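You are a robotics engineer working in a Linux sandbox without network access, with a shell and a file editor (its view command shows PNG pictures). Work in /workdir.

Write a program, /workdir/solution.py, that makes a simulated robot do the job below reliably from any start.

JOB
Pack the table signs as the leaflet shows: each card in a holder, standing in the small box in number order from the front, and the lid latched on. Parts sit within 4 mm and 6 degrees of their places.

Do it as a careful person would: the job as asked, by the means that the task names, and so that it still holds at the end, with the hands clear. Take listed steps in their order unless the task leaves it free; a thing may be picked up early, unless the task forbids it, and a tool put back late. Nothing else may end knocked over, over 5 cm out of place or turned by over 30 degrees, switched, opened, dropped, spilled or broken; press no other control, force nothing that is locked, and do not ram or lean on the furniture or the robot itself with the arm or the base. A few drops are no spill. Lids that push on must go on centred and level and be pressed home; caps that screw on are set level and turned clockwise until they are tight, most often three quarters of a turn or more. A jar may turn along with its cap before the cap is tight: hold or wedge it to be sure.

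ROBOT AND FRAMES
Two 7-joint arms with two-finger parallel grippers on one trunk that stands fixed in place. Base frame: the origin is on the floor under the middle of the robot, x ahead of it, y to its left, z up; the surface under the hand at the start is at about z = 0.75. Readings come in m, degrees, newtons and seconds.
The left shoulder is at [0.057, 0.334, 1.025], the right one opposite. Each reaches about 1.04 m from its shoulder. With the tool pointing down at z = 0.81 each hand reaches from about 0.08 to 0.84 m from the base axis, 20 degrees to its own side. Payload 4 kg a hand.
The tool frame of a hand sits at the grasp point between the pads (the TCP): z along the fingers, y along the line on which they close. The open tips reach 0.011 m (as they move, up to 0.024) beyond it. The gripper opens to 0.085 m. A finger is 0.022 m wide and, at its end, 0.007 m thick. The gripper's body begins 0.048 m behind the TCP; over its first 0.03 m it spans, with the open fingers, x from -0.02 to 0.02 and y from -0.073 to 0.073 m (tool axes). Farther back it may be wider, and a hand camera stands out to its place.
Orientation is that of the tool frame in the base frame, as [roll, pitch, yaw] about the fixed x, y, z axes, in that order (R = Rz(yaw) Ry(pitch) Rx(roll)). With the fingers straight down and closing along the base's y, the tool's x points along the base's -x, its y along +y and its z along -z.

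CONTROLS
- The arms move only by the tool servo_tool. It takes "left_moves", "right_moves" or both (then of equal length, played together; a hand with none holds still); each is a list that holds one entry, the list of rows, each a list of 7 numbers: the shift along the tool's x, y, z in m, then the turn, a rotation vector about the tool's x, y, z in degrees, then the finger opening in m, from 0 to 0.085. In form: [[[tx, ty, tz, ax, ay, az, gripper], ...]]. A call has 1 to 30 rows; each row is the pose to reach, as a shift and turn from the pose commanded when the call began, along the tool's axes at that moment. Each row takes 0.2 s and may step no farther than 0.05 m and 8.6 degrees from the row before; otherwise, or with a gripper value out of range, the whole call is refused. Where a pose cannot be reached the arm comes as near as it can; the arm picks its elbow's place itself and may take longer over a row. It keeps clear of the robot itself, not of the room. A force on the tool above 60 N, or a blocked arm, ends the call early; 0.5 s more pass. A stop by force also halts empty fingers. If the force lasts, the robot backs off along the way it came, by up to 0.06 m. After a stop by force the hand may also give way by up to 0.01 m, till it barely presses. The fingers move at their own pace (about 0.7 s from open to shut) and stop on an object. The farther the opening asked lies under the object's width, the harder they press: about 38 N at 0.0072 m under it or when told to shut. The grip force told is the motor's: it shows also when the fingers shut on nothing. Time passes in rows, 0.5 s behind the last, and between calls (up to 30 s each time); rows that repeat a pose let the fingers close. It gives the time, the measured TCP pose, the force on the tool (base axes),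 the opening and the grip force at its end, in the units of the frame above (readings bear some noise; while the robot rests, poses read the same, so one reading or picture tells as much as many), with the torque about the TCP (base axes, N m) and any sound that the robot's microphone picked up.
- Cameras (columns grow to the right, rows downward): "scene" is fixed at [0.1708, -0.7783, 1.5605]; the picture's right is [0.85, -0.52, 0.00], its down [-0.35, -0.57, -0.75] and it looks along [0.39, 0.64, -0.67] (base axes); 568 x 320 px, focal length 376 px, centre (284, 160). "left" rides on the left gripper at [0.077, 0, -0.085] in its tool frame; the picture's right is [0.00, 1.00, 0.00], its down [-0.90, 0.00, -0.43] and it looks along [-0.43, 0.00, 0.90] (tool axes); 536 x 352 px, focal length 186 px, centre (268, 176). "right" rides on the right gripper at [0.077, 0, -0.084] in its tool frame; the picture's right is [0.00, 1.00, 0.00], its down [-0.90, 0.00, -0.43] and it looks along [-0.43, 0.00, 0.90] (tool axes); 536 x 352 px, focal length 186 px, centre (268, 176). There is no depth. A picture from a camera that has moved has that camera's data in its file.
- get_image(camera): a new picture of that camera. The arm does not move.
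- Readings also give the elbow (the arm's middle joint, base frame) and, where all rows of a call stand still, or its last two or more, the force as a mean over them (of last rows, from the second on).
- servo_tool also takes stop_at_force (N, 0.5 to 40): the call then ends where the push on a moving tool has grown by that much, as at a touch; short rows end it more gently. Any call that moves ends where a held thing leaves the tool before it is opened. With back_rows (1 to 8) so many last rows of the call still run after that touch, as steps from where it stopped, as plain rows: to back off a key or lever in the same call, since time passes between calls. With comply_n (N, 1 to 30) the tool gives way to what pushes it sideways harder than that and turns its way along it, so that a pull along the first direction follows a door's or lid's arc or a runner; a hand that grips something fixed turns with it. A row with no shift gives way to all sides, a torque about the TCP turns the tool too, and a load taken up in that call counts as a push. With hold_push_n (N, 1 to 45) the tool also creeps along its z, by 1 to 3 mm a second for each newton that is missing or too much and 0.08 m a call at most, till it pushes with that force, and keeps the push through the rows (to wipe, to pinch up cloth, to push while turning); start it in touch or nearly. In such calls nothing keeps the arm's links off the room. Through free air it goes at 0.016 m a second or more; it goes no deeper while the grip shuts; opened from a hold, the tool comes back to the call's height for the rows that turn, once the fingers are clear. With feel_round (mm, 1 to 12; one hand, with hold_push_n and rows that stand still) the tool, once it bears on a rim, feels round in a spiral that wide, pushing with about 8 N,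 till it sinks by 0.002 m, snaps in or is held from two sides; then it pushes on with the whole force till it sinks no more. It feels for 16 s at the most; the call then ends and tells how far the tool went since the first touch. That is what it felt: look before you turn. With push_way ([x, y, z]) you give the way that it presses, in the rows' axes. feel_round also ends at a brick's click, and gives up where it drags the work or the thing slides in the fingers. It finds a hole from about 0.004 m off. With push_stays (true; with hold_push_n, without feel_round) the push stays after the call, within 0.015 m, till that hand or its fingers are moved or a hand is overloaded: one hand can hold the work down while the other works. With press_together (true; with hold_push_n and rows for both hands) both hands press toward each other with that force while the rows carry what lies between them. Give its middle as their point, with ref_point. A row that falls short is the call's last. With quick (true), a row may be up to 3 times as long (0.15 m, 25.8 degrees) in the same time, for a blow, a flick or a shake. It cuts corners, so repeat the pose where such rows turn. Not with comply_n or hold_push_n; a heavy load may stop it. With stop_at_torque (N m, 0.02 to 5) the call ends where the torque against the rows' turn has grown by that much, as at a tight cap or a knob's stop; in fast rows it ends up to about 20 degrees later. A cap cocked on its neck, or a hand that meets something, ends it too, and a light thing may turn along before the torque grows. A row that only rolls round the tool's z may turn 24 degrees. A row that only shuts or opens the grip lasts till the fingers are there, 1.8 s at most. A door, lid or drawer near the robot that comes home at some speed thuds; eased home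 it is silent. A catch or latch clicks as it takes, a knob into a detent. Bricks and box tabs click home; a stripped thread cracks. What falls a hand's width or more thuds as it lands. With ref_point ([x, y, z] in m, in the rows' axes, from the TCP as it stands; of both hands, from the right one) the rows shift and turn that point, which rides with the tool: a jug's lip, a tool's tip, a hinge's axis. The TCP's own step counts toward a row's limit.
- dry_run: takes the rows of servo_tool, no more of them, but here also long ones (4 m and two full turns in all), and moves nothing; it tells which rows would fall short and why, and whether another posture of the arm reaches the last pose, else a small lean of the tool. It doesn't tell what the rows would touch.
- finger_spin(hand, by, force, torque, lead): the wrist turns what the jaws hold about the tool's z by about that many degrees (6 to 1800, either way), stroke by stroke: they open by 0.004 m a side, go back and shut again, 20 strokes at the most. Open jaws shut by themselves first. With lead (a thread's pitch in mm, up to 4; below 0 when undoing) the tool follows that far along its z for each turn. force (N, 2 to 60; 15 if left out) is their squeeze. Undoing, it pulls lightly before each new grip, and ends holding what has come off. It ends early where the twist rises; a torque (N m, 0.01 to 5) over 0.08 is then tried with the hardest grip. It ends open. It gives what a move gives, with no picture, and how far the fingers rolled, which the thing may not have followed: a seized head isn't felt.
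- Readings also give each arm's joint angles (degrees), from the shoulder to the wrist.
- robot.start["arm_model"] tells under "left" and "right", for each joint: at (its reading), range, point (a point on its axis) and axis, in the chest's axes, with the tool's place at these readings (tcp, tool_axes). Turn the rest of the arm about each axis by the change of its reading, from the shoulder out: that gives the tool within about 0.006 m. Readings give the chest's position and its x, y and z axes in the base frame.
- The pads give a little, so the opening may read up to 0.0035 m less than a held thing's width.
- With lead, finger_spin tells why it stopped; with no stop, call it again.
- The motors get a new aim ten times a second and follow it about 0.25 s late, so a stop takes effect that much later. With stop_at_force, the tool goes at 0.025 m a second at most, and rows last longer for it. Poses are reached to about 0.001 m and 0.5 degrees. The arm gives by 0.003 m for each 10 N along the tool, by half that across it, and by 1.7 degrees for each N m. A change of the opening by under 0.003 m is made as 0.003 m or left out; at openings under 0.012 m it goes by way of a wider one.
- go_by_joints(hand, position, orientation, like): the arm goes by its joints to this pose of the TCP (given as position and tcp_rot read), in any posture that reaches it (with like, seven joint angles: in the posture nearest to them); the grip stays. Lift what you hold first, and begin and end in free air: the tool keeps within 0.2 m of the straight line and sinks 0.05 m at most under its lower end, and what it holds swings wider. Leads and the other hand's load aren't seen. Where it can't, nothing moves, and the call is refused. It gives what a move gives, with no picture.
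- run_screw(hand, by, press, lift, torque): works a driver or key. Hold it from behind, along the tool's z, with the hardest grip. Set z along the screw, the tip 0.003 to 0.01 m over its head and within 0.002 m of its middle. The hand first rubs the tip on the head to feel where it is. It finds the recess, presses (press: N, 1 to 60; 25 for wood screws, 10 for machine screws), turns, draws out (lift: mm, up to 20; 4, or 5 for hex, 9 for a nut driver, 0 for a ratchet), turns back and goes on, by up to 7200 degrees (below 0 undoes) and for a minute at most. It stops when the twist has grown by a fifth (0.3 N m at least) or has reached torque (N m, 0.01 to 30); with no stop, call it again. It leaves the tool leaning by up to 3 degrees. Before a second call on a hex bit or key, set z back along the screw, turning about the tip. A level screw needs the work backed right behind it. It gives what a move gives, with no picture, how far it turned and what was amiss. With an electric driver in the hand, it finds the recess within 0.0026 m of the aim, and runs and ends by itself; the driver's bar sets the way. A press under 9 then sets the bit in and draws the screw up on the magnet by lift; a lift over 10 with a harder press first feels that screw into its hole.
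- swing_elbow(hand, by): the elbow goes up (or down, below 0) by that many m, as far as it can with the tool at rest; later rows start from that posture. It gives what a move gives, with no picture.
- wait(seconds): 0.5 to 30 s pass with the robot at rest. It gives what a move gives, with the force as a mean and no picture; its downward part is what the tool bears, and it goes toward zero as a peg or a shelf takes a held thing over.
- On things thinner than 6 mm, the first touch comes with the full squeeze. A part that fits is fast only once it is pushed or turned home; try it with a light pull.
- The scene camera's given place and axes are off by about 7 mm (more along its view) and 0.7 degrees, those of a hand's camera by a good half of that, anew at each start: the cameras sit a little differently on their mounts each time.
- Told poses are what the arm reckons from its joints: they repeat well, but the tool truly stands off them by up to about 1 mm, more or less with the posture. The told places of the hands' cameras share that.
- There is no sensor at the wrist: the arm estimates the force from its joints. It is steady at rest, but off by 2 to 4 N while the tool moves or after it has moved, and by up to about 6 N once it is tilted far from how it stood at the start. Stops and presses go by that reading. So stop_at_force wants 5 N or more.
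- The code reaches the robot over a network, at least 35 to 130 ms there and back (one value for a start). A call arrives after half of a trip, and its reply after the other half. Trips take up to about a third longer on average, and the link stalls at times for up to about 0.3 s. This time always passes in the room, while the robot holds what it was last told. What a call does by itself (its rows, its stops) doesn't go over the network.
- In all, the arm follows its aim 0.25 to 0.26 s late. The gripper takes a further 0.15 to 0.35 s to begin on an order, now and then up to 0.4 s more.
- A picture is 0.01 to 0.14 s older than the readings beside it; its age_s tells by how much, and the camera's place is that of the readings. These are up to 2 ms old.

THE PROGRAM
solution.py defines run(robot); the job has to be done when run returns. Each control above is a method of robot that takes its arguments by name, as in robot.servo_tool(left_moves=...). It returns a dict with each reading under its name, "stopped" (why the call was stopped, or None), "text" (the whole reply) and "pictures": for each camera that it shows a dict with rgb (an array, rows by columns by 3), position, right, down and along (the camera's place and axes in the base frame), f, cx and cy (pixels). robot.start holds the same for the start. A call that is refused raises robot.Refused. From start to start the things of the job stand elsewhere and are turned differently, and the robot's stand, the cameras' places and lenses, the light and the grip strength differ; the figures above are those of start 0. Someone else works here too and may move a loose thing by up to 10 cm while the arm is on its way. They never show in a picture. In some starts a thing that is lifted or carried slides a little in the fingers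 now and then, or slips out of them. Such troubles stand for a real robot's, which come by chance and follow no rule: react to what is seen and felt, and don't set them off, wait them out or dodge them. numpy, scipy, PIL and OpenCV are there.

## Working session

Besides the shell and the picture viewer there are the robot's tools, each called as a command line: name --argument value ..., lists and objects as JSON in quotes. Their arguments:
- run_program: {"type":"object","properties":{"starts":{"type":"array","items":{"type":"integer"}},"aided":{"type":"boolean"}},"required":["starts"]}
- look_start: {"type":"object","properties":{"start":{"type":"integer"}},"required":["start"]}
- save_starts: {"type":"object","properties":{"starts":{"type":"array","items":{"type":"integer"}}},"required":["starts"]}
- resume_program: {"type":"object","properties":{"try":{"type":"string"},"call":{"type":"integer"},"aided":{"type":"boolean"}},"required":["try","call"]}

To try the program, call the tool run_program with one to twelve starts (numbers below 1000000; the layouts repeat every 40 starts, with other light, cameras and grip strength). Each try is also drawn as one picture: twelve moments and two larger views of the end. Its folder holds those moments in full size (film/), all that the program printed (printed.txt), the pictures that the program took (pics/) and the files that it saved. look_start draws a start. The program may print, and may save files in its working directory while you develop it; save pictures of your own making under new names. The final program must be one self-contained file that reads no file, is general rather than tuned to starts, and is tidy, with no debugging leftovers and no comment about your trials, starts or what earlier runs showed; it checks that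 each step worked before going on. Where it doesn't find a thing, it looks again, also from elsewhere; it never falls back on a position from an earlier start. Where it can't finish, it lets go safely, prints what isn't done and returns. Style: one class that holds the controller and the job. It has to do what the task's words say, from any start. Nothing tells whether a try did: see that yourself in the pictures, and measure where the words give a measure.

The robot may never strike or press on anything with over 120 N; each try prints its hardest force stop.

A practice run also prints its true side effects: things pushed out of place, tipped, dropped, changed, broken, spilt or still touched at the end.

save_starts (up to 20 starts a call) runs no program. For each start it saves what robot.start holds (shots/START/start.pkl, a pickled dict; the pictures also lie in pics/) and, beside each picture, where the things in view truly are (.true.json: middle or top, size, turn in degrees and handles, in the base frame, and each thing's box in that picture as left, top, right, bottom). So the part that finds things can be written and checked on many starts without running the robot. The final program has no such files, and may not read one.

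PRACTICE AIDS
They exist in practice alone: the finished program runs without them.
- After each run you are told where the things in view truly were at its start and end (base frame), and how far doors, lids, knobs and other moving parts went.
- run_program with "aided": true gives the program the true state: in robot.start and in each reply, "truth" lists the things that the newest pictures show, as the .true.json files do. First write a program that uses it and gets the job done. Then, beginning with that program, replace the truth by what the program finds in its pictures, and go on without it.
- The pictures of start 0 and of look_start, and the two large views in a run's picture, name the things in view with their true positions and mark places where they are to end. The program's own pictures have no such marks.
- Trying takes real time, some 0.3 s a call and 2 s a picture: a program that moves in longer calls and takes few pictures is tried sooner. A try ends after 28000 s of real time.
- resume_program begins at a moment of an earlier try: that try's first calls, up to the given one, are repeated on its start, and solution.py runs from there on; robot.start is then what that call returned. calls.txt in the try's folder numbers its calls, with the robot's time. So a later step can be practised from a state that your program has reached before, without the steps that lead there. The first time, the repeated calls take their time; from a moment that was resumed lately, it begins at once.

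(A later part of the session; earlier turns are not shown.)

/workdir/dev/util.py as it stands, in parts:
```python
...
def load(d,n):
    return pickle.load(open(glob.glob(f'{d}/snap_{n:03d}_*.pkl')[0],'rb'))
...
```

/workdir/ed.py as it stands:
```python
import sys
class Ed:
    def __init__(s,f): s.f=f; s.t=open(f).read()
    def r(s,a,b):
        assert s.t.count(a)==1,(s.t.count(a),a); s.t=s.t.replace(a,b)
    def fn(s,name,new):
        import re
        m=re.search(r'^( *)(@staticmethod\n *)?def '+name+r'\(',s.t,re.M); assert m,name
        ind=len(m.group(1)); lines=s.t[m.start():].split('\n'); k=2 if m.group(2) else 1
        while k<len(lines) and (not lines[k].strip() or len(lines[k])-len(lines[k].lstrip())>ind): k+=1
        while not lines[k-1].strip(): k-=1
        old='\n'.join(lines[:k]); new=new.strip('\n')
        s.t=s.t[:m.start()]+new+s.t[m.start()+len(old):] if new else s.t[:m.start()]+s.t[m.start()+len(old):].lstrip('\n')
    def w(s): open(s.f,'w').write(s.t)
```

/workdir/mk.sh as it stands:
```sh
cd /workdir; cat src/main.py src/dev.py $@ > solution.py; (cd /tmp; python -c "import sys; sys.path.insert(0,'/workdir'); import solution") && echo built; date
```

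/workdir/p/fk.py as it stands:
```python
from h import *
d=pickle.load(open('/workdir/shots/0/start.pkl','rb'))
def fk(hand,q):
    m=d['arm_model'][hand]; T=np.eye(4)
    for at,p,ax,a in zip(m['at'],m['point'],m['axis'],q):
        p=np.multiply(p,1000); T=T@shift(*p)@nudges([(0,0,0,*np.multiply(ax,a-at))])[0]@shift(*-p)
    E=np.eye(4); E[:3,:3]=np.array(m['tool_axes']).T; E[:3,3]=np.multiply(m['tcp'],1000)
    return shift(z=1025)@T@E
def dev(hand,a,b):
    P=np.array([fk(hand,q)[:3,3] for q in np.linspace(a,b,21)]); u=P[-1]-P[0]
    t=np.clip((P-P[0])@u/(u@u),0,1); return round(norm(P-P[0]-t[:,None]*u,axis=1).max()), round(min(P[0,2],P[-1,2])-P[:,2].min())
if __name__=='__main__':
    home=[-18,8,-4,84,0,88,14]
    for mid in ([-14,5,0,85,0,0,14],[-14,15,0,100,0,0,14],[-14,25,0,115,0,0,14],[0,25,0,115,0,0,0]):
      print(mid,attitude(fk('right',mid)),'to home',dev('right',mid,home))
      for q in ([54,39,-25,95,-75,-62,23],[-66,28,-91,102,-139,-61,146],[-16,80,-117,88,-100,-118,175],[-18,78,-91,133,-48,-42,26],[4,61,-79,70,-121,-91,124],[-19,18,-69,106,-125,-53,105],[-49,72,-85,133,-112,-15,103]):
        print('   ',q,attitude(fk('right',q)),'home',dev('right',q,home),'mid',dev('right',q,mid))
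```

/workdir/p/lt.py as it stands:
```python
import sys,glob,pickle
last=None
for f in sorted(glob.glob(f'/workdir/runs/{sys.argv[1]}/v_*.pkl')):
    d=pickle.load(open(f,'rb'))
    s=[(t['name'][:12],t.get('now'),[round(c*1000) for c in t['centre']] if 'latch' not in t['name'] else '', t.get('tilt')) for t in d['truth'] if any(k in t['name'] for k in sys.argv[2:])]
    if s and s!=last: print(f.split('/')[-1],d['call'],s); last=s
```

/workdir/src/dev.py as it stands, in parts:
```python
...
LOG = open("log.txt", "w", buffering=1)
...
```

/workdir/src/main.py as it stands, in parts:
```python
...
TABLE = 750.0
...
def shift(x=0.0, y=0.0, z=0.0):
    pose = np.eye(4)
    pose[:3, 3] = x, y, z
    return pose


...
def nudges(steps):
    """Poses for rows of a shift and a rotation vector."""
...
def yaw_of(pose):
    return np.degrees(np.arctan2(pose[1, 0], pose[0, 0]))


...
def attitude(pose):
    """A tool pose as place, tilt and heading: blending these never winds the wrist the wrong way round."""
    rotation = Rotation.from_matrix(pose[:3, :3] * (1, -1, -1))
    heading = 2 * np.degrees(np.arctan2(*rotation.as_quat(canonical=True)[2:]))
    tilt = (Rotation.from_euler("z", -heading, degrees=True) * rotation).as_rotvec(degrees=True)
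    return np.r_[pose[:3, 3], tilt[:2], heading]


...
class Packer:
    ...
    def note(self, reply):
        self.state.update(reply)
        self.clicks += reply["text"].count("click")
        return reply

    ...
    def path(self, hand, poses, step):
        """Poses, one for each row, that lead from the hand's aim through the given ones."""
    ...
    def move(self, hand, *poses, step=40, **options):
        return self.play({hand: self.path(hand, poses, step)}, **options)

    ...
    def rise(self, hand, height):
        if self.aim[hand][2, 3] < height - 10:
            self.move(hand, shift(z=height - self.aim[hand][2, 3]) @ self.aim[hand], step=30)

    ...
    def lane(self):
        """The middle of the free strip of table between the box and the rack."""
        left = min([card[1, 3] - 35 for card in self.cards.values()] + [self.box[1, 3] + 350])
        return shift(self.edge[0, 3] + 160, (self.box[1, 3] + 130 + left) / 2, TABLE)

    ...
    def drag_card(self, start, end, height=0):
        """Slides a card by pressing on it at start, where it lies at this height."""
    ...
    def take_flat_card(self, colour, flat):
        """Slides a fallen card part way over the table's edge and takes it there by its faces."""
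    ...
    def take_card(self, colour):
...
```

```bash
cd /workdir && sed -n 198,212p runs/061_start9/joints.txt; echo; sed -n 398,410p runs/061_start14/joints.txt; echo; grep -n "go_by" runs/061_start9/calls.txt | head -20; sed -n 200,212p runs/061_start9/calls.txt | cut -c1-400; python - <<'E'
import pickle
d=pickle.load(open('/workdir/shots/0/start.pkl','rb'))
for h in ('left','right'): print(h,d['arm_model'][h]['range'], d['arm_model'][h]['at'])
E
```

```text
198 see_flat
199 take_flat_card [ 30  21 -14 113  10  26  -6] [-37  13  -9 100  -7  62  62]
200 take_flat_card [-47  92 -66 133 -51 -15  67] [-37  13  -9 100  -7  62  62]
201 approach [-42 103 -70 133 -45 -26  64] [-37  13  -9 100  -7  62  62]
202 take_flat_card [-43 103 -70 133 -44 -26  65] [-37  13  -9 100  -7  62  62]
203 take_flat_card [-40  94 -75 133 -52 -24  62] [-37  13  -9 100  -7  62  62]
204 grasp [-40  94 -75 133 -52 -24  62] [-37  13  -9 100  -7  62  62]
205 home [ -44   68 -107  126 -115  -30   87] [-37  13  -9 100  -7  62  62]
206 home [-48   3 -65 113 -90 -17  85] [-37  13  -9 100  -7  62  62]
207 measure_card [   8   53  -66   72 -132  -82  125] [-37  13  -9 100  -7  62  62]
208 measure_card [   8   53  -66   72 -132  -82  125] [-39  45 -41 117 -60  35 138]
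209 measure_card
210 park [   9   53  -66   72 -132  -82  125] [-36  13  -8 100  -8  62  62]
211 insert_card [  36   77 -108   43  -86 -111  175] [-36  13  -8 100  -8  62  62]
212 insert_card [  36   77 -108   43  -86 -111  175] [-36  13  -8 100  -8  62  62]

398 take_flat_card [-16  13  16 100 -14  64  68] [-24  97 -75 118 -42 -25  50]
399 approach [-16  13  16 100 -14  64  68] [-19 100 -76 113 -40 -26  50]
400 take_flat_card [-16  13  16 100 -14  64  68] [-20 101 -76 114 -39 -26  50]
401 take_flat_card [-16  13  16 100 -14  64  68] [-19  94 -79 115 -46 -27  48]
402 grasp [-16  13  16 100 -14  64  68] [-19  94 -79 115 -46 -27  48]
403 home [-16  13  16 100 -14  64  68] [ -22   63  -93  109 -102  -24   73]
404 home [-16  13  16 100 -14  64  68] [-49   3 -66 113 -90 -17  85]
405 measure_card [-16  13  16 100 -14  64  68] [  26   65  -61   35 -127  -96  139]
406 measure_card [-26  45 -11  98 -61  62 135] [  26   65  -62   35 -127  -96  138]
407 measure_card
408 park [-17  13  16 100 -14  64  68] [  26   65  -62   35 -127  -96  138]
409 hand_over [-17  13  16 100 -14  64  68] [  23   75 -104   34  -88 -110  175]
410 hand_over [-17  13  16 100 -14  64  68] [  23   75 -104   34  -88 -110  175]

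1:1 7.4 s go_by_joints
2:2 14.6 s go_by_joints
206:206 377.8 s go_by_joints
200 362.1 s servo_tool
201 364.6 s servo_tool
202 365.9 s servo_tool
203 367.8 s servo_tool
204 368.6 s servo_tool
205 371.2 s servo_tool
206 377.8 s go_by_joints
207 381.3 s servo_tool
208 384.6 s servo_tool
209 384.7 s get_image
210 387.9 s servo_tool
211 391.7 s servo_tool
212 392.8 s wait
left [[-175.0, 175.0], [-126.0, 126.0], [-175.0, 175.0], [2.0, 145.0], [-175.0, 175.0], [-117.0, 117.0], [-175.0, 175.0]] [-40.31, 32.88, -76.16, 76.32, 31.98, 94.08, 149.15]
right [[-175.0, 175.0], [-126.0, 126.0], [-175.0, 175.0], [2.0, 145.0], [-175.0, 175.0], [-117.0, 117.0], [-175.0, 175.0]] [0.31, 20.63, -38.22, 84.59, 12.73, 79.2, 140.94]
```

```bash
cd /workdir/p && cat > t1.py <<'E'
from fk import *
home=[-14,5,0,85,0,90,14]; mid=[8,0,0,114,0,0,0]
for h in ('left','right'):
  print(h,'mid',attitude(fk(h,mid)),'home',attitude(fk(h,home)))
  for q in ([-44,68,-107,126,-115,-30,87],[-48,3,-65,113,-90,-17,85],[-22,63,-93,109,-102,-24,73],[-40,94,-75,133,-52,-24,62],[-19,94,-79,115,-46,-27,48]):
    print(q,attitude(fk(h,q)),'mid',dev(h,q,mid),'home',dev(h,q,home))
    print('     ',[tuple(fk(h,x)[:3,3].round().astype(int)) for x in np.linspace(q,home,7)])
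E
python t1.py; grep -n -i "refus" ../runs/061_start9/printed.txt | head; sed -n 1,3p ../runs/061_start9/joints.txt
```

```text
left mid [ 624.2  249.3 1192.1    0.   -66.    -8. ] home [ 400.9  413.5 1134.7   -0.     0.    -0. ]
[-44, 68, -107, 126, -115, -30, 87] [ 381.4   29.2 1038.8  -60.     0.1    6.2] mid (178, 110) home (169, 0)
      [(np.int64(381), np.int64(29), np.int64(1039)), (np.int64(486), np.int64(-1), np.int64(1046)), (np.int64(540), np.int64(-7), np.int64(1056)), (np.int64(547), np.int64(20), np.int64(1052)), (np.int64(529), np.int64(103), np.int64(1039)), (np.int64(491), np.int64(248), np.int64(1057)), (np.int64(401), np.int64(414), np.int64(1135))]
[-48, 3, -65, 113, -90, -17, 85] [ 617.6  254.7 1191.3   -0.4  -66.     0.8] mid (28, 0) home (83, 6)
      [(np.int64(618), np.int64(255), np.int64(1191)), (np.int64(637), np.int64(209), np.int64(1229)), (np.int64(628), np.int64(183), np.int64(1231)), (np.int64(597), np.int64(190), np.int64(1203)), (np.int64(550), np.int64(237), np.int64(1161)), (np.int64(485), np.int64(319), np.int64(1132)), (np.int64(401), np.int64(414), np.int64(1135))]
[-22, 63, -93, 109, -102, -24, 73] [ 466.9  -98.2 1044.3  -60.9    0.4   10.8] mid (121, 67) home (108, 0)
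      [(np.int64(467), np.int64(-98), np.int64(1044)), (np.int64(540), np.int64(-102), np.int64(1066)), (np.int64(566), np.int64(-81), np.int64(1081)), (np.int64(562), np.int64(-23), np.int64(1073)), (np.int64(545), np.int64(88), np.int64(1058)), (np.int64(501), np.int64(248), np.int64(1073)), (np.int64(401), np.int64(414), np.int64(1135))]
[-40, 94, -75, 133, -52, -24, 62] [384.9  29.4 810.5 -60.3  -0.5   6.3] mid (155, 64) home (122, 14)
      [(np.int64(385), np.int64(29), np.int64(811)), (np.int64(423), np.int64(38), np.int64(799)), (np.int64(455), np.int64(76), np.int64(800)), (np.int64(480), np.int64(143), np.int64(827)), (np.int64(492), np.int64(232), np.int64(892)), (np.int64(474), np.int64(329), np.int64(1001)), (np.int64(401), np.int64(414), np.int64(1135))]
[-19, 94, -79, 115, -46, -27, 48] [467.3 -97.8 810.9 -60.5   0.5  11.2] mid (105, 24) home (113, 0)
      [(np.int64(467), np.int64(-98), np.int64(811)), (np.int64(492), np.int64(-82), np.int64(820)), (np.int64(512), np.int64(-30), np.int64(830)), (np.int64(529), np.int64(59), np.int64(856)), (np.int64(532), np.int64(179), np.int64(916)), (np.int64(497), np.int64(307), np.int64(1015)), (np.int64(401), np.int64(414), np.int64(1135))]
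right mid [ 624.1 -249.4 1191.9   -0.   -66.     8. ] home [ 400.9 -413.7 1134.6   -0.     0.     0. ]
[-44, 68, -107, 126, -115, -30, 87] [ 381.3  -29.2 1038.8   60.     0.1   -6.2] mid (178, 110) home (169, 0)
      [(np.int64(381), np.int64(-29), np.int64(1039)), (np.int64(486), np.int64(1), np.int64(1046)), (np.int64(540), np.int64(7), np.int64(1056)), (np.int64(546), np.int64(-20), np.int64(1052)), (np.int64(529), np.int64(-103), np.int64(1039)), (np.int64(491), np.int64(-248), np.int64(1057)), (np.int64(401), np.int64(-414), np.int64(1135))]
[-48, 3, -65, 113, -90, -17, 85] [ 617.5 -254.6 1191.2    0.3  -66.    -0.7] mid (28, 0) home (83, 6)
      [(np.int64(618), np.int64(-255), np.int64(1191)), (np.int64(637), np.int64(-209), np.int64(1229)), (np.int64(628), np.int64(-182), np.int64(1231)), (np.int64(597), np.int64(-190), np.int64(1203)), (np.int64(550), np.int64(-238), np.int64(1161)), (np.int64(485), np.int64(-319), np.int64(1132)), (np.int64(401), np.int64(-414), np.int64(1135))]
[-22, 63, -93, 109, -102, -24, 73] [ 466.8   98.3 1044.3   60.9    0.4  -10.8] mid (121, 67) home (108, 0)
      [(np.int64(467), np.int64(98), np.int64(1044)), (np.int64(539), np.int64(102), np.int64(1066)), (np.int64(566), np.int64(81), np.int64(1081)), (np.int64(562), np.int64(23), np.int64(1073)), (np.int64(544), np.int64(-88), np.int64(1058)), (np.int64(501), np.int64(-248), np.int64(1073)), (np.int64(401), np.int64(-414), np.int64(1135))]
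[-40, 94, -75, 133, -52, -24, 62] [384.6 -29.4 810.5  60.4  -0.5  -6.3] mid (155, 64) home (122, 14)
      [(np.int64(385), np.int64(-29), np.int64(811)), (np.int64(422), np.int64(-38), np.int64(799)), (np.int64(454), np.int64(-76), np.int64(800)), (np.int64(480), np.int64(-143), np.int64(826)), (np.int64(492), np.int64(-232), np.int64(892)), (np.int64(474), np.int64(-330), np.int64(1000)), (np.int64(401), np.int64(-414), np.int64(1135))]
[-19, 94, -79, 115, -46, -27, 48] [467.   97.9 810.9  60.5   0.5 -11.2] mid (105, 24) home (113, 0)
      [(np.int64(467), np.int64(98), np.int64(811)), (np.int64(492), np.int64(82), np.int64(820)), (np.int64(512), np.int64(30), np.int64(830)), (np.int64(529), np.int64(-59), np.int64(856)), (np.int64(532), np.int64(-179), np.int64(916)), (np.int64(497), np.int64(-307), np.int64(1015)), (np.int64(401), np.int64(-414), np.int64(1135))]
1 home [-11   8   4  84   0  88  15] [-46  19 -83  86  19  92 144]
2 home [-11   8   4  84   0  88  15] [-14   8   0  84   0  88  14]
3 survey [ -5   4  -2 104  -2  50   4] [-14   8   0  84   0  88  14]
```

```bash
cd /workdir && cat > solution.py <<'E'
import numpy as np
def run(robot):
    def go(p, o, like):
        try:
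            kw = dict(like=like) if like else {}
            r = robot.go_by_joints(hand="left", position=p, orientation=o, **kw)
            print("ok", p, like, np.round(r["left_joint angles"]), r["time_s"], r["left_finger_gap"], r["stopped"]); return True
        except robot.Refused as e:
            print("refused", p, like, e); return False
    print(np.round(robot.start["left_joint angles"]))
    if go([0.42, 0.42, 1.12], [180, 0, 0], [-14, 5, 0, 85, 0, 90, 14]): return
    if go([0.401, 0.4135, 1.1347], [180, 0, 0], [-14, 5, 0, 85, 0, 90, 14]): return
    go([0.42, 0.42, 1.12], [180, 0, 0], None)
E
```

```text
(no output)
```

resume_program --try "061_start9" --call 205 --aided true

```text
start 9: the program ran to its end; ended at 376 s after 3 calls; force stops 0; side effects: sign card is still touched; picture: runs/062_start9/film.png
truly, at the start (base frame, m): small clear box middle [0.571, -0.218, 0.797], turned -82.0 degrees; lid with the black handle middle [0.566, -0.489, 0.769], turned -72.0 degrees; acrylic sign holder middle [0.463, 0.025, 0.781], turned -84.0 degrees; red table card middle [0.685, 0.228, 0.791], turned -15.0 degrees; acrylic sign holder middle [0.541, 0.034, 0.781], turned -103.0 degrees; yellow table card middle [0.669, 0.17, 0.791], turned -15.0 degrees; acrylic sign holder middle [0.622, 0.016, 0.781], turned -95.0 degrees; green table card middle [0.693, 0.257, 0.791], turned -15.0 degrees; acrylic sign holder middle [0.785, -0.019, 0.781], turned -82.0 degrees; blue table card middle [0.676, 0.195, 0.791], turned -15.0 degrees; left latch of the small box middle [0.556, -0.105, 0.81], turned to 158.0 degrees (shut 0.0, open 158.0); right latch of the small box middle [0.586, -0.33, 0.81], turned to 158.0 degrees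 (shut 0.0, open 158.0); marker pack middle [0.515, 0.335, 0.759], turned -3.0 degrees; card rack middle [0.681, 0.211, 0.76], turned -15.0 degrees
truly, at the end (base frame, m): small clear box middle [0.512, -0.234, 0.797], turned -82.0 degrees; lid with the black handle middle [0.566, -0.489, 0.769], turned -72.0 degrees; acrylic sign holder middle [0.492, -0.236, 0.785], turned -82.0 degrees; red table card middle [0.46, 0.419, 1.082], turned 180.0 degrees; acrylic sign holder middle [0.573, -0.225, 0.785], turned -82.0 degrees; yellow table card middle [0.669, 0.171, 0.791], turned -16.0 degrees; acrylic sign holder middle [0.451, -0.242, 0.785], turned -82.0 degrees; green table card middle [0.694, 0.258, 0.791], turned -16.0 degrees; acrylic sign holder middle [0.532, -0.23, 0.785], turned -82.0 degrees; blue table card middle [0.678, 0.201, 0.791], turned -16.0 degrees; right latch of the small box middle [0.528, -0.346, 0.81], turned to 157.9 degrees (shut 0.0, open 158.0); brown kit box left front ear middle [0.467, 0.491, 0.751], turned to -0.0 degrees (shut 90.0, open 0.0); marker pack middle [0.515, 0.335, 0.759], turned -3.0 degrees; table sign leaflet middle [0.797, -0.399, 0.895], turned -90.0 degrees; brown kit box inner wall middle [0.59, 0.431, 0.751], turned to -0.0 degrees (shut 90.0, open 0.0); brown kit box wall top middle [0.59, 0.46, 0.751], turned to -0.0 degrees (shut 90.0, open 0.0)
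truly, parts that move: left latch of the small box turns from 0 (shut) to 158 (open) degrees: 158 at the start, 157.9 to 158 on the way, 157.9 at the end; right latch of the small box turns from 0 (shut) to 158 (open) degrees: 158 at the start, 157.9 to 158 on the way, 157.9 at the end; brown kit box left front ear turns from 90 (shut) to 0 (open) degrees: -0 at the start, -0 to -0 on the way, -0 at the end; brown kit box inner wall turns from 90 (shut) to 0 (open) degrees: -0 at the start, -0 to -0 on the way, -0 at the end; brown kit box wall top turns from 90 (shut) to 0 (open) degrees: -0 at the start, -0 to -0 on the way, -0 at the end; brown kit box front wall turns from 90 (shut) to 0 (open) degrees: -0 at the start, -0 to -0 on the way, -0 at the end; brown kit box left side turns from 90 (shut) to 0 (open) degrees: 0 at the start, 0 to 0 on the way, 0 at the end
[ -44.   68. -107.  126. -115.  -30.   87.]
refused [0.42, 0.42, 1.12] [-14, 5, 0, 85, 0, 90, 14] it found no way there; nothing moved
refused [0.401, 0.4135, 1.1347] [-14, 5, 0, 85, 0, 90, 14] it found no way there; nothing moved
ok [0.42, 0.42, 1.12] None [ -67.   35.  -97.   83. -144. -100.  155.] 375.8 0.0015 None
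```

```bash
cd /workdir && cat src/main.py > solution.py && cat >> solution.py <<'E'

import pickle
def run(robot):
    print(list(robot.start)[:40])
    m = MODEL
    def fk(q):
        T = np.eye(4)
        for at, p, ax, a in zip(m['at'], m['point'], m['axis'], q):
            p = np.multiply(p, 1000); T = T @ shift(*p) @ nudges([(0, 0, 0, *np.multiply(ax, a - at))])[0] @ shift(*-p)
        E = np.eye(4); E[:3, :3] = np.array(m['tool_axes']).T; E[:3, 3] = np.multiply(m['tcp'], 1000)
        return shift(z=1025) @ T @ E
    def go(like):
        T = fk(like)
        try:
            r = robot.go_by_joints(hand="left", position=(T[:3, 3] / 1000).tolist(), orientation=Rotation.from_matrix(T[:3, :3]).as_euler("xyz", degrees=True).tolist(), like=list(like))
            print("ok", np.round(like), np.round(r["left_joint angles"]), r["time_s"], r["left_finger_gap"], r["stopped"]); return True
        except robot.Refused as e:
            print("refused", np.round(like), e); return False
    q = robot.start["left_joint angles"]
    for x in np.linspace(q, [-14, 5, 0, 85, 0, 90, 14], 5)[1:]: go(x)
E
python - <<'E'
import pickle
d=pickle.load(open('/workdir/shots/0/start.pkl','rb'))
import json,numpy as np
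m={k:np.array(v).tolist() for k,v in d['arm_model']['left'].items()}
open('/workdir/solution.py','a').write("MODEL="+repr(m)+"\n")
print(m)
E
```

```text
{'at': [-40.31, 32.88, -76.16, 76.32, 31.98, 94.08, 149.15], 'range': [[-175.0, 175.0], [-126.0, 126.0], [-175.0, 175.0], [2.0, 145.0], [-175.0, 175.0], [-117.0, 117.0], [-175.0, 175.0]], 'point': [[0.06, 0.33, -0.1284], [0.0565, 0.3341, 0.0], [0.1395, 0.4128, 0.1767], [0.2236, 0.4822, 0.3567], [0.3993, 0.3714, 0.3752], [0.49, 0.3172, 0.3829], [0.4902, 0.3171, 0.2154]], 'axis': [[0.0, 0.0, -1.0], [-0.647, 0.7625, 0.0], [0.4139, 0.3512, 0.8398], [0.467, 0.71, -0.5271], [0.8571, -0.5101, 0.0724], [0.5113, 0.8594, 0.0013], [0.0017, 0.0005, -1.0]], 'slides': [False, False, False, False, False, False, False], 'tcp': [0.4904, 0.3172, 0.0734], 'tool_axes': [[-1.0, -0.0016, -0.0017], [-0.0016, 1.0, 0.0005], [0.0017, 0.0005, -1.0]]}
```

resume_program --try "061_start9" --call 205

```text
start 9: the program ran to its end; ended at 380 s after 4 calls; force stops 0; side effects: sign card is still touched; picture: runs/063_start9/film.png
truly, at the start (base frame, m): small clear box middle [0.571, -0.218, 0.797], turned -82.0 degrees; lid with the black handle middle [0.566, -0.489, 0.769], turned -72.0 degrees; acrylic sign holder middle [0.463, 0.025, 0.781], turned -84.0 degrees; red table card middle [0.685, 0.228, 0.791], turned -15.0 degrees; acrylic sign holder middle [0.541, 0.034, 0.781], turned -103.0 degrees; yellow table card middle [0.669, 0.17, 0.791], turned -15.0 degrees; acrylic sign holder middle [0.622, 0.016, 0.781], turned -95.0 degrees; green table card middle [0.693, 0.257, 0.791], turned -15.0 degrees; acrylic sign holder middle [0.785, -0.019, 0.781], turned -82.0 degrees; blue table card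 middle [0.676, 0.195, 0.791], turned -15.0 degrees; left latch of the small box middle [0.556, -0.105, 0.81], turned to 158.0 degrees (shut 0.0, open 158.0); right latch of the small box middle [0.586, -0.33, 0.81], turned to 158.0 degrees (shut 0.0, open 158.0); marker pack middle [0.515, 0.335, 0.759], turned -3.0 degrees; card rack middle [0.681, 0.211, 0.76], turned -15.0 degrees
truly, at the end (base frame, m): small clear box middle [0.512, -0.234, 0.797], turned -82.0 degrees; lid with the black handle middle [0.566, -0.489, 0.769], turned -72.0 degrees; acrylic sign holder middle [0.492, -0.236, 0.785], turned -82.0 degrees; red table card middle [0.44, 0.414, 1.097], turned 180.0 degrees; acrylic sign holder middle [0.573, -0.225, 0.785], turned -82.0 degrees; yellow table card middle [0.669, 0.171, 0.791], turned -16.0 degrees; acrylic sign holder middle [0.451, -0.242, 0.785], turned -82.0 degrees; green table card middle [0.694, 0.258, 0.791], turned -16.0 degrees; acrylic sign holder middle [0.532, -0.23, 0.785], turned -82.0 degrees; blue table card middle [0.678, 0.201, 0.791], turned -16.0 degrees; right latch of the small box middle [0.528, -0.346, 0.81], turned to 157.9 degrees (shut 0.0, open 158.0); table sign leaflet middle [0.797, -0.399, 0.895], turned -90.0 degrees; brown kit box left front ear middle [0.467, 0.491, 0.751], turned to -0.0 degrees (shut 90.0, open 0.0); marker pack middle [0.515, 0.335, 0.759], turned -3.0 degrees; left latch of the small box middle [0.496, -0.121, 0.81], turned to 157.9 degrees (shut 0.0, open 158.0); brown kit box inner wall middle [0.59, 0.431, 0.751], turned to -0.0 degrees (shut 90.0, open 0.0)
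truly, parts that move: left latch of the small box turns from 0 (shut) to 158 (open) degrees: 158 at the start, 157.9 to 158 on the way, 157.9 at the end; right latch of the small box turns from 0 (shut) to 158 (open) degrees: 158 at the start, 157.9 to 158 on the way, 157.9 at the end; brown kit box left front ear turns from 90 (shut) to 0 (open) degrees: -0 at the start, -0 to -0 on the way, -0 at the end; brown kit box inner wall turns from 90 (shut) to 0 (open) degrees: -0 at the start, -0 to -0 on the way, -0 at the end
['stopped', 'text', 'time_s', 'left_position', 'left_tcp_rot', 'left_force', 'left_wrist_torque', 'left_finger_gap', 'left_grip_force', 'left_joint angles', 'left_elbow', 'right_position', 'right_tcp_rot', 'right_force', 'right_wrist_torque', 'right_finger_gap', 'right_grip_force', 'right_joint angles', 'right_elbow', "left joints allow a turn about the tool's z of", 'chest position', 'chest axes', 'pictures', 'arm_model']
ok [-37.  52. -80. 115. -86.   0.  69.] [-37.  52. -79. 115. -86.   1.  68.] 373.6 0.0015 None
ok [-29.  36. -53. 105. -58.  30.  50.] [-30.  37. -54. 105. -57.  30.  50.] 375.9 0.0015 None
ok [-22.  21. -27.  95. -29.  60.  32.] [-22.  21. -26.  95. -29.  60.  32.] 378.2 0.0015 None
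ok [-14.   5.   0.  85.   0.  90.  14.] [-16.   5.  -2.  85.  -0.  90.  14.] 380.4 0.0015 None
```

```bash
cd /workdir/p && cat > t1.py <<'E'
from fk import *
import glob,re
home=[-14,5,0,85,0,90,14]
for q in ([26,65,-61,35,-127,-96,139],[8,53,-66,72,-132,-82,125],[36,77,-108,43,-86,-111,175],[54,39,-25,95,-75,-62,23],[-66,28,-91,102,-139,-61,146],[-16,80,-117,88,-100,-118,175],[4,61,-79,70,-121,-91,124],[-19,18,-69,106,-125,-53,105]):
    print(q,[fk('right',x)[:3,3].round().astype(int).tolist() for x in np.linspace(q,home,6)])
# all states before a home call
seen=[]
for f in glob.glob('../runs/0[3-6]*/joints.txt'):
    L=[l for l in open(f) if '[' in l]
    for a,b in zip(L,L[1:]):
        if ' home ' in b and int(b.split()[0])>2:
            A=[np.array(x.split(),int) for x in re.findall(r'\[([^\]]*)\]',a)];B=[np.array(x.split(),int) for x in re.findall(r'\[([^\]]*)\]',b)]
            for h,x,y in zip(('left','right'),A,B):
                if abs(y-home).max()<12 and abs(x-y).max()>10:
                    P=np.array([fk(h,z)[:3,3] for z in np.linspace(x,home,11)]); seen.append((P[:,2].min().round(),P[:,0].max().round(),h,x.tolist()))
print(len(seen)); 
for s in sorted(seen)[:8]: print(s)
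for s in sorted(seen,key=lambda s:-s[1])[:5]: print(s)
E
python t1.py
```

```text
[26, 65, -61, 35, -127, -96, 139] [[574, 87, 933], [820, 29, 1113], [864, 9, 1330], [787, -7, 1339], [660, -173, 1198], [401, -414, 1135]]
[8, 53, -66, 72, -132, -82, 125] [[504, 4, 939], [734, -9, 1059], [794, -15, 1223], [731, -41, 1242], [614, -191, 1156], [401, -414, 1135]]
[36, 77, -108, 43, -86, -111, 175] [[448, 189, 938], [682, 230, 1132], [722, 225, 1339], [686, 162, 1309], [639, -101, 1167], [401, -414, 1135]]
[54, 39, -25, 95, -75, -62, 23] [[502, 206, 1044], [588, 208, 1110], [632, 136, 1142], [632, -14, 1130], [564, -221, 1112], [401, -414, 1135]]
[-66, 28, -91, 102, -139, -61, 146] [[509, -347, 1061], [679, -369, 1162], [733, -297, 1257], [684, -222, 1237], [568, -266, 1151], [401, -414, 1135]]
[-16, 80, -117, 88, -100, -118, 175] [[515, -193, 942], [699, -104, 998], [783, -39, 1126], [736, -26, 1152], [625, -181, 1099], [401, -414, 1135]]
[4, 61, -79, 70, -121, -91, 124] [[521, -18, 933], [745, -16, 1044], [806, -9, 1208], [742, -30, 1229], [623, -187, 1147], [401, -414, 1135]]
[-19, 18, -69, 106, -125, -53, 105] [[513, -134, 1061], [642, -99, 1180], [664, -73, 1252], [625, -100, 1222], [545, -228, 1149], [401, -414, 1135]]
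56
(np.float64(960.0), np.float64(481.0), 'right', [-49, 46, -83, 119, -16, 16, -15])
(np.float64(990.0), np.float64(503.0), 'right', [-19, 40, -75, 118, -29, -2, -16])
(np.float64(996.0), np.float64(506.0), 'right', [-15, 40, -73, 116, -32, -2, -13])
(np.float64(996.0), np.float64(516.0), 'right', [-18, 42, -70, 112, -33, 3, -10])
(np.float64(1015.0), np.float64(507.0), 'right', [-19, 40, -67, 111, -47, 10, 7])
(np.float64(1019.0), np.float64(505.0), 'right', [-17, 40, -64, 109, -49, 14, 9])
(np.float64(1022.0), np.float64(480.0), 'left', [-26, 36, -51, 104, -46, 44, 19])
(np.float64(1024.0), np.float64(421.0), 'left', [-54, 27, -53, 118, -49, 56, 32])
(np.float64(1083.0), np.float64(649.0), 'right', [-162, -46, -136, 41, -53, 104, 98])
(np.float64(1087.0), np.float64(648.0), 'right', [-162, -46, -135, 40, -53, 105, 98])
(np.float64(1080.0), np.float64(643.0), 'right', [-164, -42, -135, 50, -50, 100, 99])
(np.float64(1125.0), np.float64(642.0), 'left', [-60, 8, -82, 113, -88, -23, 85])
(np.float64(1128.0), np.float64(638.0), 'left', [-46, 3, -63, 113, -90, -17, 85])
```

```bash
cd /workdir && cat > /tmp/e1.py <<'E'
import sys; sys.path.insert(0,'/workdir')
from ed import Ed
e=Ed('/workdir/src/main.py')
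e.r('''FOCAL, CENTRE =''','''POSTURE = (-14, 5, 0, 85, 0, 90, 14)  # the joint angles from which an arm works
FOCAL, CENTRE =''')
e.r('''def stretch(hand, pose):''','''def reckon(arm, joints):
    """Where the tool stands at these joint angles."""
    pose = shift(z=1025)
    for at, point, axis, angle in zip(arm["at"], np.multiply(arm["point"], 1000), arm["axis"], joints):
        pose = pose @ shift(*point) @ nudges([(0, 0, 0, *np.multiply(axis, angle - at))])[0] @ shift(*-point)
    end = shift(*np.multiply(arm["tcp"], 1000))
    end[:3, :3] = np.transpose(arm["tool_axes"])
    return pose @ end


def stretch(hand, pose):''')
e.r('''    def rise(self, hand, height):
        if self.aim[hand][2, 3] < height - 10:
            self.move(hand, shift(z=height - self.aim[hand][2, 3]) @ self.aim[hand], step=30)''','''    def rise(self, hand, height, **options):
        if self.aim[hand][2, 3] < height - 10:
            self.move(hand, shift(z=height - self.aim[hand][2, 3]) @ self.aim[hand], step=30, **options)''')
e.fn('home','''    def home(self, hand):
        """Brings the arm into its working posture, in short hops of the joints."""
        self.rise(hand, 1040, pressing=True)
        for joints in np.linspace(self.state[hand + "_joint angles"], POSTURE, 5)[1:]:
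            pose = reckon(self.robot.start["arm_model"][hand], joints)
            angles = Rotation.from_matrix(pose[:3, :3]).as_euler("xyz", degrees=True)
            with suppress(self.robot.Refused):
                self.note(self.robot.go_by_joints(hand=hand, position=(pose[:3, 3] / 1000).tolist(),
                                                  orientation=angles.tolist(), like=joints.tolist()))
        self.aim[hand] = self.pose(hand)
''')
e.w()
e=Ed('/workdir/src/dev.py')
e.r('''yaw_of(flat)), "call", self.calls, "picture", self.count)''','''yaw_of(flat)), "call", self.calls, "picture", self.count, file=LOG)''')
e.r('''round(yaw_of(goal)))''','''round(yaw_of(goal)), file=LOG)''')
e.w()
E
python /tmp/e1.py; for s in 17 13 18 8; do echo == $s; grep -v "flat\|edge" runs/061_start$s/printed.txt | cut -c1-200 | head -40; done; cat src/x8.py src/x10.py rs.py
```

```text
== 17
  thud release call 106
DROP red [177.0, 346.0, 124.0] call 109 picture 29 [([181.0, 344.0, 51.0], 8, -11)]
Trouble: dropped.
  (call 109, picture 29)
  askew 0.62 [181, 344, 51] 9 true [([182, 343, 51], 8)] call 122 picture 35
  rescue [180.3 344.   47.1] [ -1.4   8.5 -10.6] left [611.5 222.1 860.5  -1.4   8.5 -10.5] call 122 picture 35
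  thud release call 154
DROP yellow [55.0, 208.0, 114.0] call 157 picture 44 [([75.0, 241.0, 1.0], 90, -15)]
Trouble: dropped.
  (call 157, picture 44)
  thud release call 234
DROP green [132.0, 298.0, 123.0] call 237 picture 62 [([150.0, 323.0, 14.0], 68, -11)]
Trouble: dropped.
  (call 237, picture 62)
  askew 0.83 [151, 323, 14] 70 true [([150, 323, 14], 68)] call 250 picture 68
Trouble: something is in the way of the left hand.
  (call 262, picture 69)
  askew 0.84 [132, 262, 13] 72 true [([132, 262, 12], 70)] call 276 picture 75
Trouble: the blue card is not where it was seen.
  (call 363, picture 87)
  askew 0.48 [169, 265, 42] 7 true [([169, 265, 41], 6)] call 377 picture 93
DROP blue [171.0, 269.0, 82.0] call 390 picture 96 [([170.0, 268.0, 41.0], 1, -5)]
Trouble: dropped.
  (call 390, picture 96)
  askew 0.56 [170, 268, 42] 2 true [([170, 267, 41], 1)] call 403 picture 102
The signs are packed and the lid is latched.
t 840.9 calls 429 pictures 109
== 13
  thud release call 107
DROP red [-20.0, 444.0, 127.0] call 110 picture 29 [([-20.0, 442.0, 41.0], 2, -4)]
Trouble: dropped.
  (call 110, picture 29)
  askew 0.33 [-18, 418, 51] 131 true [([-20, 442, 41], 2)] call 123 picture 35
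  thud release call 158
DROP yellow [-49.0, 211.0, 126.0] call 161 picture 45 [([-52.0, 172.0, 1.0], 90, -15)]
Trouble: dropped.
  (call 161, picture 45)
  thud release call 249
DROP green [-40.0, 285.0, 130.0] call 252 picture 64 [([-43.0, 246.0, 1.0], 90, -12)]
Trouble: dropped.
  (call 252, picture 64)
DROP blue [-17.0, 410.0, 49.0] call 325 picture 81 [([-24.0, 447.0, 21.0], 90, -4)]
Trouble: dropped.
  (call 325, picture 81)
  askew 0.81 [-24, 447, 21] 89 true [([-23, 447, 21], 90)] call 338 picture 87
Trouble: the blue card is not where it was seen.
  (call 357, picture 89)
  askew 0.69 [-42, 174, 21] 91 true [([-41, 174, 21], 90)] call 370 picture 95
Trouble: the blue card is not where it was seen.
  (call 380, picture 96)
  askew 0.80 [-47, 222, 21] 90 true [([-47, 222, 21], 90)] call 394 picture 102
Trouble: something is in the way of the left hand.
  (call 407, picture 103)
  askew 0.80 [-54, 276, 15] 113 true [([-54, 275, 16], 115)] call 421 picture 109
Trouble: something is in the way of the left hand.
  (call 436, picture 110)
  askew 0.78 [-47, 247, 12] 107 true [([-47, 247, 12], 109)] call 450 picture 116
The signs are packed and the lid is latched.
t 1010.8 calls 515 pictures 125
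== 18
  (call 94, picture 25)
  thud release call 138
DROP red [-7.0, 341.0, 124.0] call 141 picture 39 [([-4.0, 303.0, 1.0], 90, -12)]
Trouble: dropped.
  (call 141, picture 39)
Trouble: the right hand did not get a proper grip.
  (call 185, picture 48)
  thud release call 257
DROP yellow [-56.0, 208.0, 123.0] call 260 picture 65 [([-58.0, 246.0, 0.0], 90, -15)]
Trouble: dropped.
  (call 260, picture 65)
  thud release call 336
DROP green [-7.0, 358.0, 127.0] call 339 picture 83 [([-3.0, 318.0, 2.0], 90, -13)]
Trouble: dropped.
  (call 339, picture 83)
  thud release call 409
DROP blue [-11.0, 311.0, 129.0] call 412 picture 100 [([-9.0, 344.0, 13.0], 70, -13)]
Trouble: dropped.
  (call 412, picture 100)
  askew 0.90 [-10, 345, 13] 70 true [([-9, 344, 13], 70)] call 425 picture 106
The signs are packed and the lid is latched.
t 922.6 calls 490 pictures 115
== 8
  rescue [-44.9 217.   31.5] [ 3.5  0.5 90.3] left [547.8  33.4 816.5  -3.5  -0.5 -89.7] call 19 picture 8
  (call 37, picture 11)
  rescue [-78.  212.3  30.1] [-1.7  2.5 79.7] left [ 511.4   37.2  815.4    1.7   -2.5 -100.2] call 54 picture 19
  high touch put_aside 8.1 call 63
  (call 72, picture 22)
Trouble: the right hand lost what it held.
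  (call 134, picture 40)
Trouble: the right hand lost what it held.
  (call 156, picture 48)
Trouble: stopped in row 3 (right hand): the held thing left the tool; the commanded pose is now the measured one.
  (call 157, picture 48)
  thud enter_bay call 184
Trouble: the right hand lost what it held.
  (call 184, picture 58)
DROP red [-46.0, 249.0, 123.0] call 255 picture 79 [([-44.0, 284.0, 11.0], 73, -8)]
Trouble: dropped.
  (call 255, picture 79)
  askew 0.66 [-44, 284, 12] 75 true [([-44, 284, 12], 73)] call 268 picture 85
  thud insert_card call 319
Trouble: the left hand lost what it held.
  (call 319, picture 90)
  thud release call 396
DROP yellow [-27.0, 347.0, 117.0] call 399 picture 108 [([-29.0, 345.0, 42.0], 1, 10)]
Trouble: dropped.
  (call 399, picture 108)
  askew 0.42 [-30, 343, 43] 2 true [([-28, 345, 42], 1)] call 412 picture 114
Trouble: the left hand lost what it held.
  (call 444, picture 123)
  askew 0.36 [-71, 447, 53] 41 true [([-63, 431, 42], 0)] call 458 picture 129
  thud release call 493
DROP blue [-44.0, 348.0, 127.0] call 496 picture 139 [([-34.0, 306.0, 12.0], 108, 2)]
Trouble: dropped.
  (call 496, picture 139)
  askew 0.82 [-33, 306, 13] 106 true [([-32, 307, 13], 108)] call 509 picture 145
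The signs are packed and the lid is latched.
t 1312.1 calls 618 pictures 159
class X(Dev):
    """Drops each card once, somewhere on its way."""
    dropped = ()
    def steps(self): return list(super().steps())[:8]
    def play(self, paths, pressing=False, **options):
        hand = next(iter(self.held), None)
        if hand in paths and len(self.held) == 1 and self.gap(hand) < 3 and self.colour not in self.dropped and not options and not pressing:
            rng = np.random.default_rng(int(self.box[0, 3] / 7) + 17 * len(self.dropped))
            if not hasattr(self, "left"): self.left = rng.uniform(*RANGE)
            rows = paths[hand]
            for k, (a, b) in enumerate(zip([self.aim[hand]] + rows, rows)):
                self.left -= apart(a, b)
                if self.left < 0:
                    del self.left
                    self.dropped += (self.colour,)
                    super().play({hand: rows[:k + 1]})
                    at = self.carried(hand)
                    self.release(hand, 6, 2)
                    self.travel(hand, shift(at[0, 3] - 40, at[1, 3], 1010) @ tool(-30 * SIDE[hand], 20))
                    self.look(hand)
                    rel = lambda p: (inv(self.box) @ p)[:3].round().tolist()
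                    print("DROP", self.colour, rel(at[:, 3]), "call", self.calls, "picture", self.count, [(rel(np.r_[np.multiply(t["centre"], 1000), 1]), t["tilt"], round(t["yaw"])) for t in self.state["truth"] if self.colour + " table" in t["name"]])
                    raise RuntimeError("dropped")
        return super().play(paths, pressing, **options)
    def insert_card(self, colour):
        self.colour = colour
        return super().insert_card(colour)
    colour = None
RANGE = (30, 330)
class X(Dev):
    def steps(self): return [s for s in super().steps() if s[1] == self.card_seated and s[3] in ONLY]
"""rs.py RUN CALL [ONLY colours]: writes src/r.py with what the program knew at that call."""
import sys, glob, pickle
sys.path.insert(0, 'src')
from main import shift, turn, BAYS
run, call = sys.argv[1], int(sys.argv[2])
ds = [pickle.load(open(f, 'rb')) for f in sorted(glob.glob(f'runs/{run}/v_*.pkl'))]
mount = {d['hand']: d['mount'].round(6).tolist() for d in ds}
past = [d for d in ds if d['call'] <= call] or ds[:1]
d = past[-1]
last = {t['name'].split()[0]: t for e in past for t in e['truth'] or [] if 'table card' in t['name']}
cards = {k: shift(t['centre'][0] * 1000, t['centre'][1] * 1000, 756) @ turn('z', t['yaw']) for k, t in last.items() if t['tilt'] < 9 and abs(t['centre'][2] - .791) < .0015 and abs(t['yaw']) < 45}
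L = lambda m: {k: v.round(6).tolist() for k, v in m.items()}
open('src/r.py', 'w').write(f"\nRESUME = dict(call={call}, mount={mount}, box={None if d['box'] is None else d['box'].round(6).tolist()}, slots={L(d['slots'])}, held={L(d['held'])}, cards={L(cards)})\nONLY = {tuple(sys.argv[3:])}\n")
print(d['tag'], d['call'], list(d['slots']), list(d['held']), list(cards))
```

```bash
cd /workdir && cat > /tmp/e1.py <<'E'
import sys; sys.path.insert(0,'/workdir')
from ed import Ed
e=Ed('/workdir/src/main.py')
e.r('ATTEMPTS = 8','ATTEMPTS = 10')
e.r('''            way = np.sign((self.lane() - card)[1, 3])
            rim = [card @ shift(x, 0, z) for x, z in ((0, 5), (0, 65), (-65, 35), (65, 35))]
            start = max(rim, key=lambda point: point[2, 3] - way * point[1, 3])
            self.drag_card(start, shift(y=65 * way) @ start, start[2, 3] - TABLE + 6)
            return self.take_flat_card(colour, shift(y=100 * way) @ start)
''','''            way = np.sign((self.lane() - card)[1, 3])
            rim = [card @ shift(x, 0, z) for x, z in ((0, 10), (0, 60), (-60, 35), (60, 35))]
            near = max(rim, key=lambda point: way * point[1, 3])
            start = near if near[2, 3] < TABLE + 9 else max(rim, key=lambda point: point[2, 3] - way * point[1, 3])
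            return self.drag_card(start, shift(y=45 * way) @ start, start[2, 3] - TABLE + 6)
''')
e.r('''            self.take_card(colour)
        for _ in range(3):''','''            self.take_card(colour)
        if not self.held:
            return
        for _ in range(3):''')
e.w()
E
python /tmp/e1.py; python rs.py 061_start17 237 green; sh mk.sh src/r.py src/x10.py
```

```text
measure_card 237 ['blue', 'red', 'yellow', 'green'] [] ['blue']
built
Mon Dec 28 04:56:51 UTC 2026
```

resume_program --try "061_start17" --call 237 --aided true

```text
start 17: the program ran to its end; ended at 749 s after 157 calls; force stops 0; side effects: none; picture: runs/064_start17/film.png
truly, at the start (base frame, m): small clear box middle [0.573, -0.167, 0.797], turned -75.0 degrees; lid with the black handle middle [0.595, -0.46, 0.769], turned -84.0 degrees; acrylic sign holder middle [0.477, 0.143, 0.781], turned -84.0 degrees; red table card middle [0.686, 0.276, 0.791], turned -10.0 degrees; acrylic sign holder middle [0.541, 0.088, 0.781], turned -90.0 degrees; yellow table card middle [0.676, 0.217, 0.791], turned -10.0 degrees; acrylic sign holder middle [0.611, 0.076, 0.781], turned -91.0 degrees; green table card middle [0.691, 0.305, 0.791], turned -10.0 degrees; acrylic sign holder middle [0.694, 0.073, 0.781], turned -109.0 degrees; blue table card middle [0.68, 0.243, 0.791], turned -10.0 degrees; brown kit box left front ear middle [0.467, 0.541, 0.751], turned to -0.0 degrees (shut 90.0, open 0.0); left latch of the small box middle [0.543, -0.057, 0.81], turned to 158.0 degrees (shut 0.0, open 158.0); brown kit box left side middle [0.467, 0.663, 0.751], turned to 0.0 degrees (shut 90.0, open 0.0); right latch of the small box middle [0.602,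 -0.276, 0.81], turned to 158.0 degrees (shut 0.0, open 158.0); brown kit box left back ear middle [0.467, 0.786, 0.751], turned to 0.0 degrees (shut 90.0, open 0.0); marker pack middle [0.515, 0.385, 0.759], turned -3.0 degrees
truly, at the end (base frame, m): small clear box middle [0.573, -0.167, 0.797], turned -75.0 degrees; lid with the black handle middle [0.595, -0.46, 0.769], turned -84.0 degrees; acrylic sign holder middle [0.553, -0.172, 0.785], turned -75.0 degrees; red table card middle [0.513, -0.184, 0.793], turned -75.0 degrees; acrylic sign holder middle [0.632, -0.151, 0.785], turned -75.0 degrees; yellow table card middle [0.553, -0.172, 0.793], turned -75.0 degrees; acrylic sign holder middle [0.513, -0.183, 0.785], turned -75.0 degrees; green table card middle [0.593, -0.161, 0.793], turned -75.0 degrees; acrylic sign holder middle [0.593, -0.162, 0.785], turned -75.0 degrees; blue table card middle [0.679, 0.236, 0.791], turned -9.0 degrees; brown kit box inner wall middle [0.59, 0.481, 0.751], turned to -0.0 degrees (shut 90.0, open 0.0); brown kit box front wall middle [0.59, 0.54, 0.751], turned to -0.0 degrees (shut 90.0, open 0.0); right latch of the small box middle [0.602, -0.277, 0.81], turned to 157.9 degrees (shut 0.0, open 158.0); red timer middle [0.665, 0.385, 0.759], turned -95.0 degrees; brown kit box right front ear middle [0.713, 0.541, 0.751], turned to -0.0 degrees (shut 90.0, open 0.0); brown kit box right side middle [0.713, 0.663, 0.751], turned to 0.0 degrees (shut 90.0, open 0.0)
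truly, parts that move: brown kit box left front ear turns from 90 (shut) to 0 (open) degrees: -0 at the start, -0 to -0 on the way, -0 at the end; left latch of the small box turns from 0 (shut) to 158 (open) degrees: 158 at the start, 157.9 to 158 on the way, 157.9 at the end; brown kit box left side turns from 90 (shut) to 0 (open) degrees: 0 at the start, 0 to 0 on the way, 0 at the end; right latch of the small box turns from 0 (shut) to 158 (open) degrees: 158 at the start, 157.9 to 158 on the way, 157.9 at the end; brown kit box left back ear turns from 90 (shut) to 0 (open) degrees: 0 at the start, 0 to 0 on the way, 0 at the end; brown kit box inner wall turns from 90 (shut) to 0 (open) degrees: -0 at the start, -0 to -0 on the way, -0 at the end; brown kit box wall top turns from 90 (shut) to 0 (open) degrees: -0 at the start, -0 to -0 on the way, -0 at the end; brown kit box front wall turns from 90 (shut) to 0 (open) degrees: -0 at the start, -0 to -0 on the way, -0 at the end
  (call 247, picture 0)
  askew 0.83 [151, 322, 14] 70 true [([151, 322, 14], 68)] call 260 picture 6
  (call 272, picture 8)
  askew 0.82 [150, 323, 15] 69 true [([150, 323, 14], 68)] call 285 picture 14
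  (call 297, picture 16)
  askew 0.77 [151, 323, 14] 71 true [([152, 322, 14], 68)] call 310 picture 22
  (call 322, picture 24)
The signs are packed and the lid is latched.
t 749.5 calls 394 pictures 39
```

```bash
cd /workdir && grep -v "CARD_\|BOX\|EDGE" runs/064_start17/log.txt | cut -c1-170 | head -40; python p/lt.py 064_start17 green rack | head -20; sed -n 260,273p runs/064_start17/calls.txt | tr '\n' ';'
```

```text
SURVEY call 247 t 434.3 picture 1
    call 263 t 483.2 rub [] stopped in row 11 (left hand): the force on the tool changed by as muc
SURVEY call 272 t 494.0 picture 9
    call 288 t 541.2 rub [] stopped in row 11 (left hand): the force on the tool changed by as muc
SURVEY call 297 t 551.8 picture 17
    call 313 t 595.7 rub [] stopped in row 12 (left hand): the force on the tool changed by as muc
SURVEY call 322 t 606.6 picture 25
  edge 401.0 lane [560.9  73. ] left [415.9  73. ] -90
  flat left [607.5  72.6] -88 call 338 picture 31
    call 340 t 645.7 rub [] stopped in row 10 (left hand): the force on the tool changed by as muc
  flat left [427.5  71. ] -88 call 347 picture 32
    call 349 t 662.5 rub [] stopped in row 10 (left hand): the force on the tool changed by as muc
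  flat left [419.9  72.2] -88 call 356 picture 33
    shut left 8.4 call 359
    shut left 1.6 call 361
 34 measure_card  ?         green  q 0.91 step [-0.6  0.   2.9 -0.   2.1 -0. ] err [-48.    0.1  12.1] yaw -0.2 tilt 2
    shut right 1.6 call 374
 35 measure_card  ?         green  q 0.85 step [ 0.1  0.  -0.8  0.   0.6 -0. ] err [-20.3  -0.  -14.1] yaw 0.0 tilt 1
v_001_survey.pkl 249 [('green table ', None, [634, 184, 764], 68)]
v_004_survey.pkl 255 [('green table ', None, [634, 184, 764], 68), ('card rack', None, [681, 251, 760], 0)]
v_005_card_seated.pkl 258 [('green table ', None, [634, 184, 764], 68)]
v_007_card_seated.pkl 270 [('green table ', None, [634, 184, 764], 68), ('card rack', None, [682, 251, 760], 0)]
v_013_card_seated.pkl 283 [('green table ', None, [634, 184, 764], 68)]
v_015_card_seated.pkl 295 [('green table ', None, [635, 184, 764], 68), ('card rack', None, [682, 251, 760], 0)]
v_017_survey.pkl 299 [('green table ', None, [635, 184, 764], 68)]
v_019_survey.pkl 303 [('green table ', None, [635, 184, 764], 68), ('card rack', None, [682, 251, 760], 0)]
v_021_card_seated.pkl 308 [('green table ', None, [635, 184, 764], 68)]
v_023_card_seated.pkl 320 [('green table ', None, [607, 72, 751], 90), ('card rack', None, [682, 251, 760], 0)]
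v_026_survey.pkl 326 [('green table ', None, [607, 72, 751], 90)]
v_027_survey.pkl 328 [('green table ', None, [607, 72, 751], 90), ('card rack', None, [682, 251, 760], 0)]
v_029_card_seated.pkl 333 [('green table ', None, [607, 72, 751], 90)]
v_031_see_flat.pkl 338 [('green table ', None, [607, 72, 751], 90), ('card rack', None, [682, 251, 760], 0)]
v_032_see_flat.pkl 347 [('green table ', None, [427, 70, 751], 90), ('card rack', None, [682, 251, 760], 0)]
v_033_see_flat.pkl 356 [('green table ', None, [419, 72, 751], 90), ('card rack', None, [682, 251, 760], 0)]
v_034_measure_card.pkl 369 [('green table ', None, [572, 47, 899], 2), ('card rack', None, [682, 251, 760], 0)]
v_035_measure_card.pkl 380 [('green table ', None, [572, 48, 902], 1), ('card rack', None, [682, 251, 760], 0)]
v_036_insert_card.pkl 383 [('green table ', None, [593, -162, 902], 1)]
v_037_insert_card.pkl 385 [('green table ', None, [592, -161, 865], 1)]
260 456.0 s get_image;261 475.7 s servo_tool;262 480.5 s servo_tool;263 483.2 s servo_tool;264 484.4 s servo_tool;265 486.8 s servo_tool;266 487.8 s servo_tool;267 488.8 s wait;268 490.2 s servo_tool;269 492.8 s servo_tool;270 492.8 s get_image;271 494.0 s servo_tool;272 494.1 s get_image;273 497.9 s servo_tool;
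```

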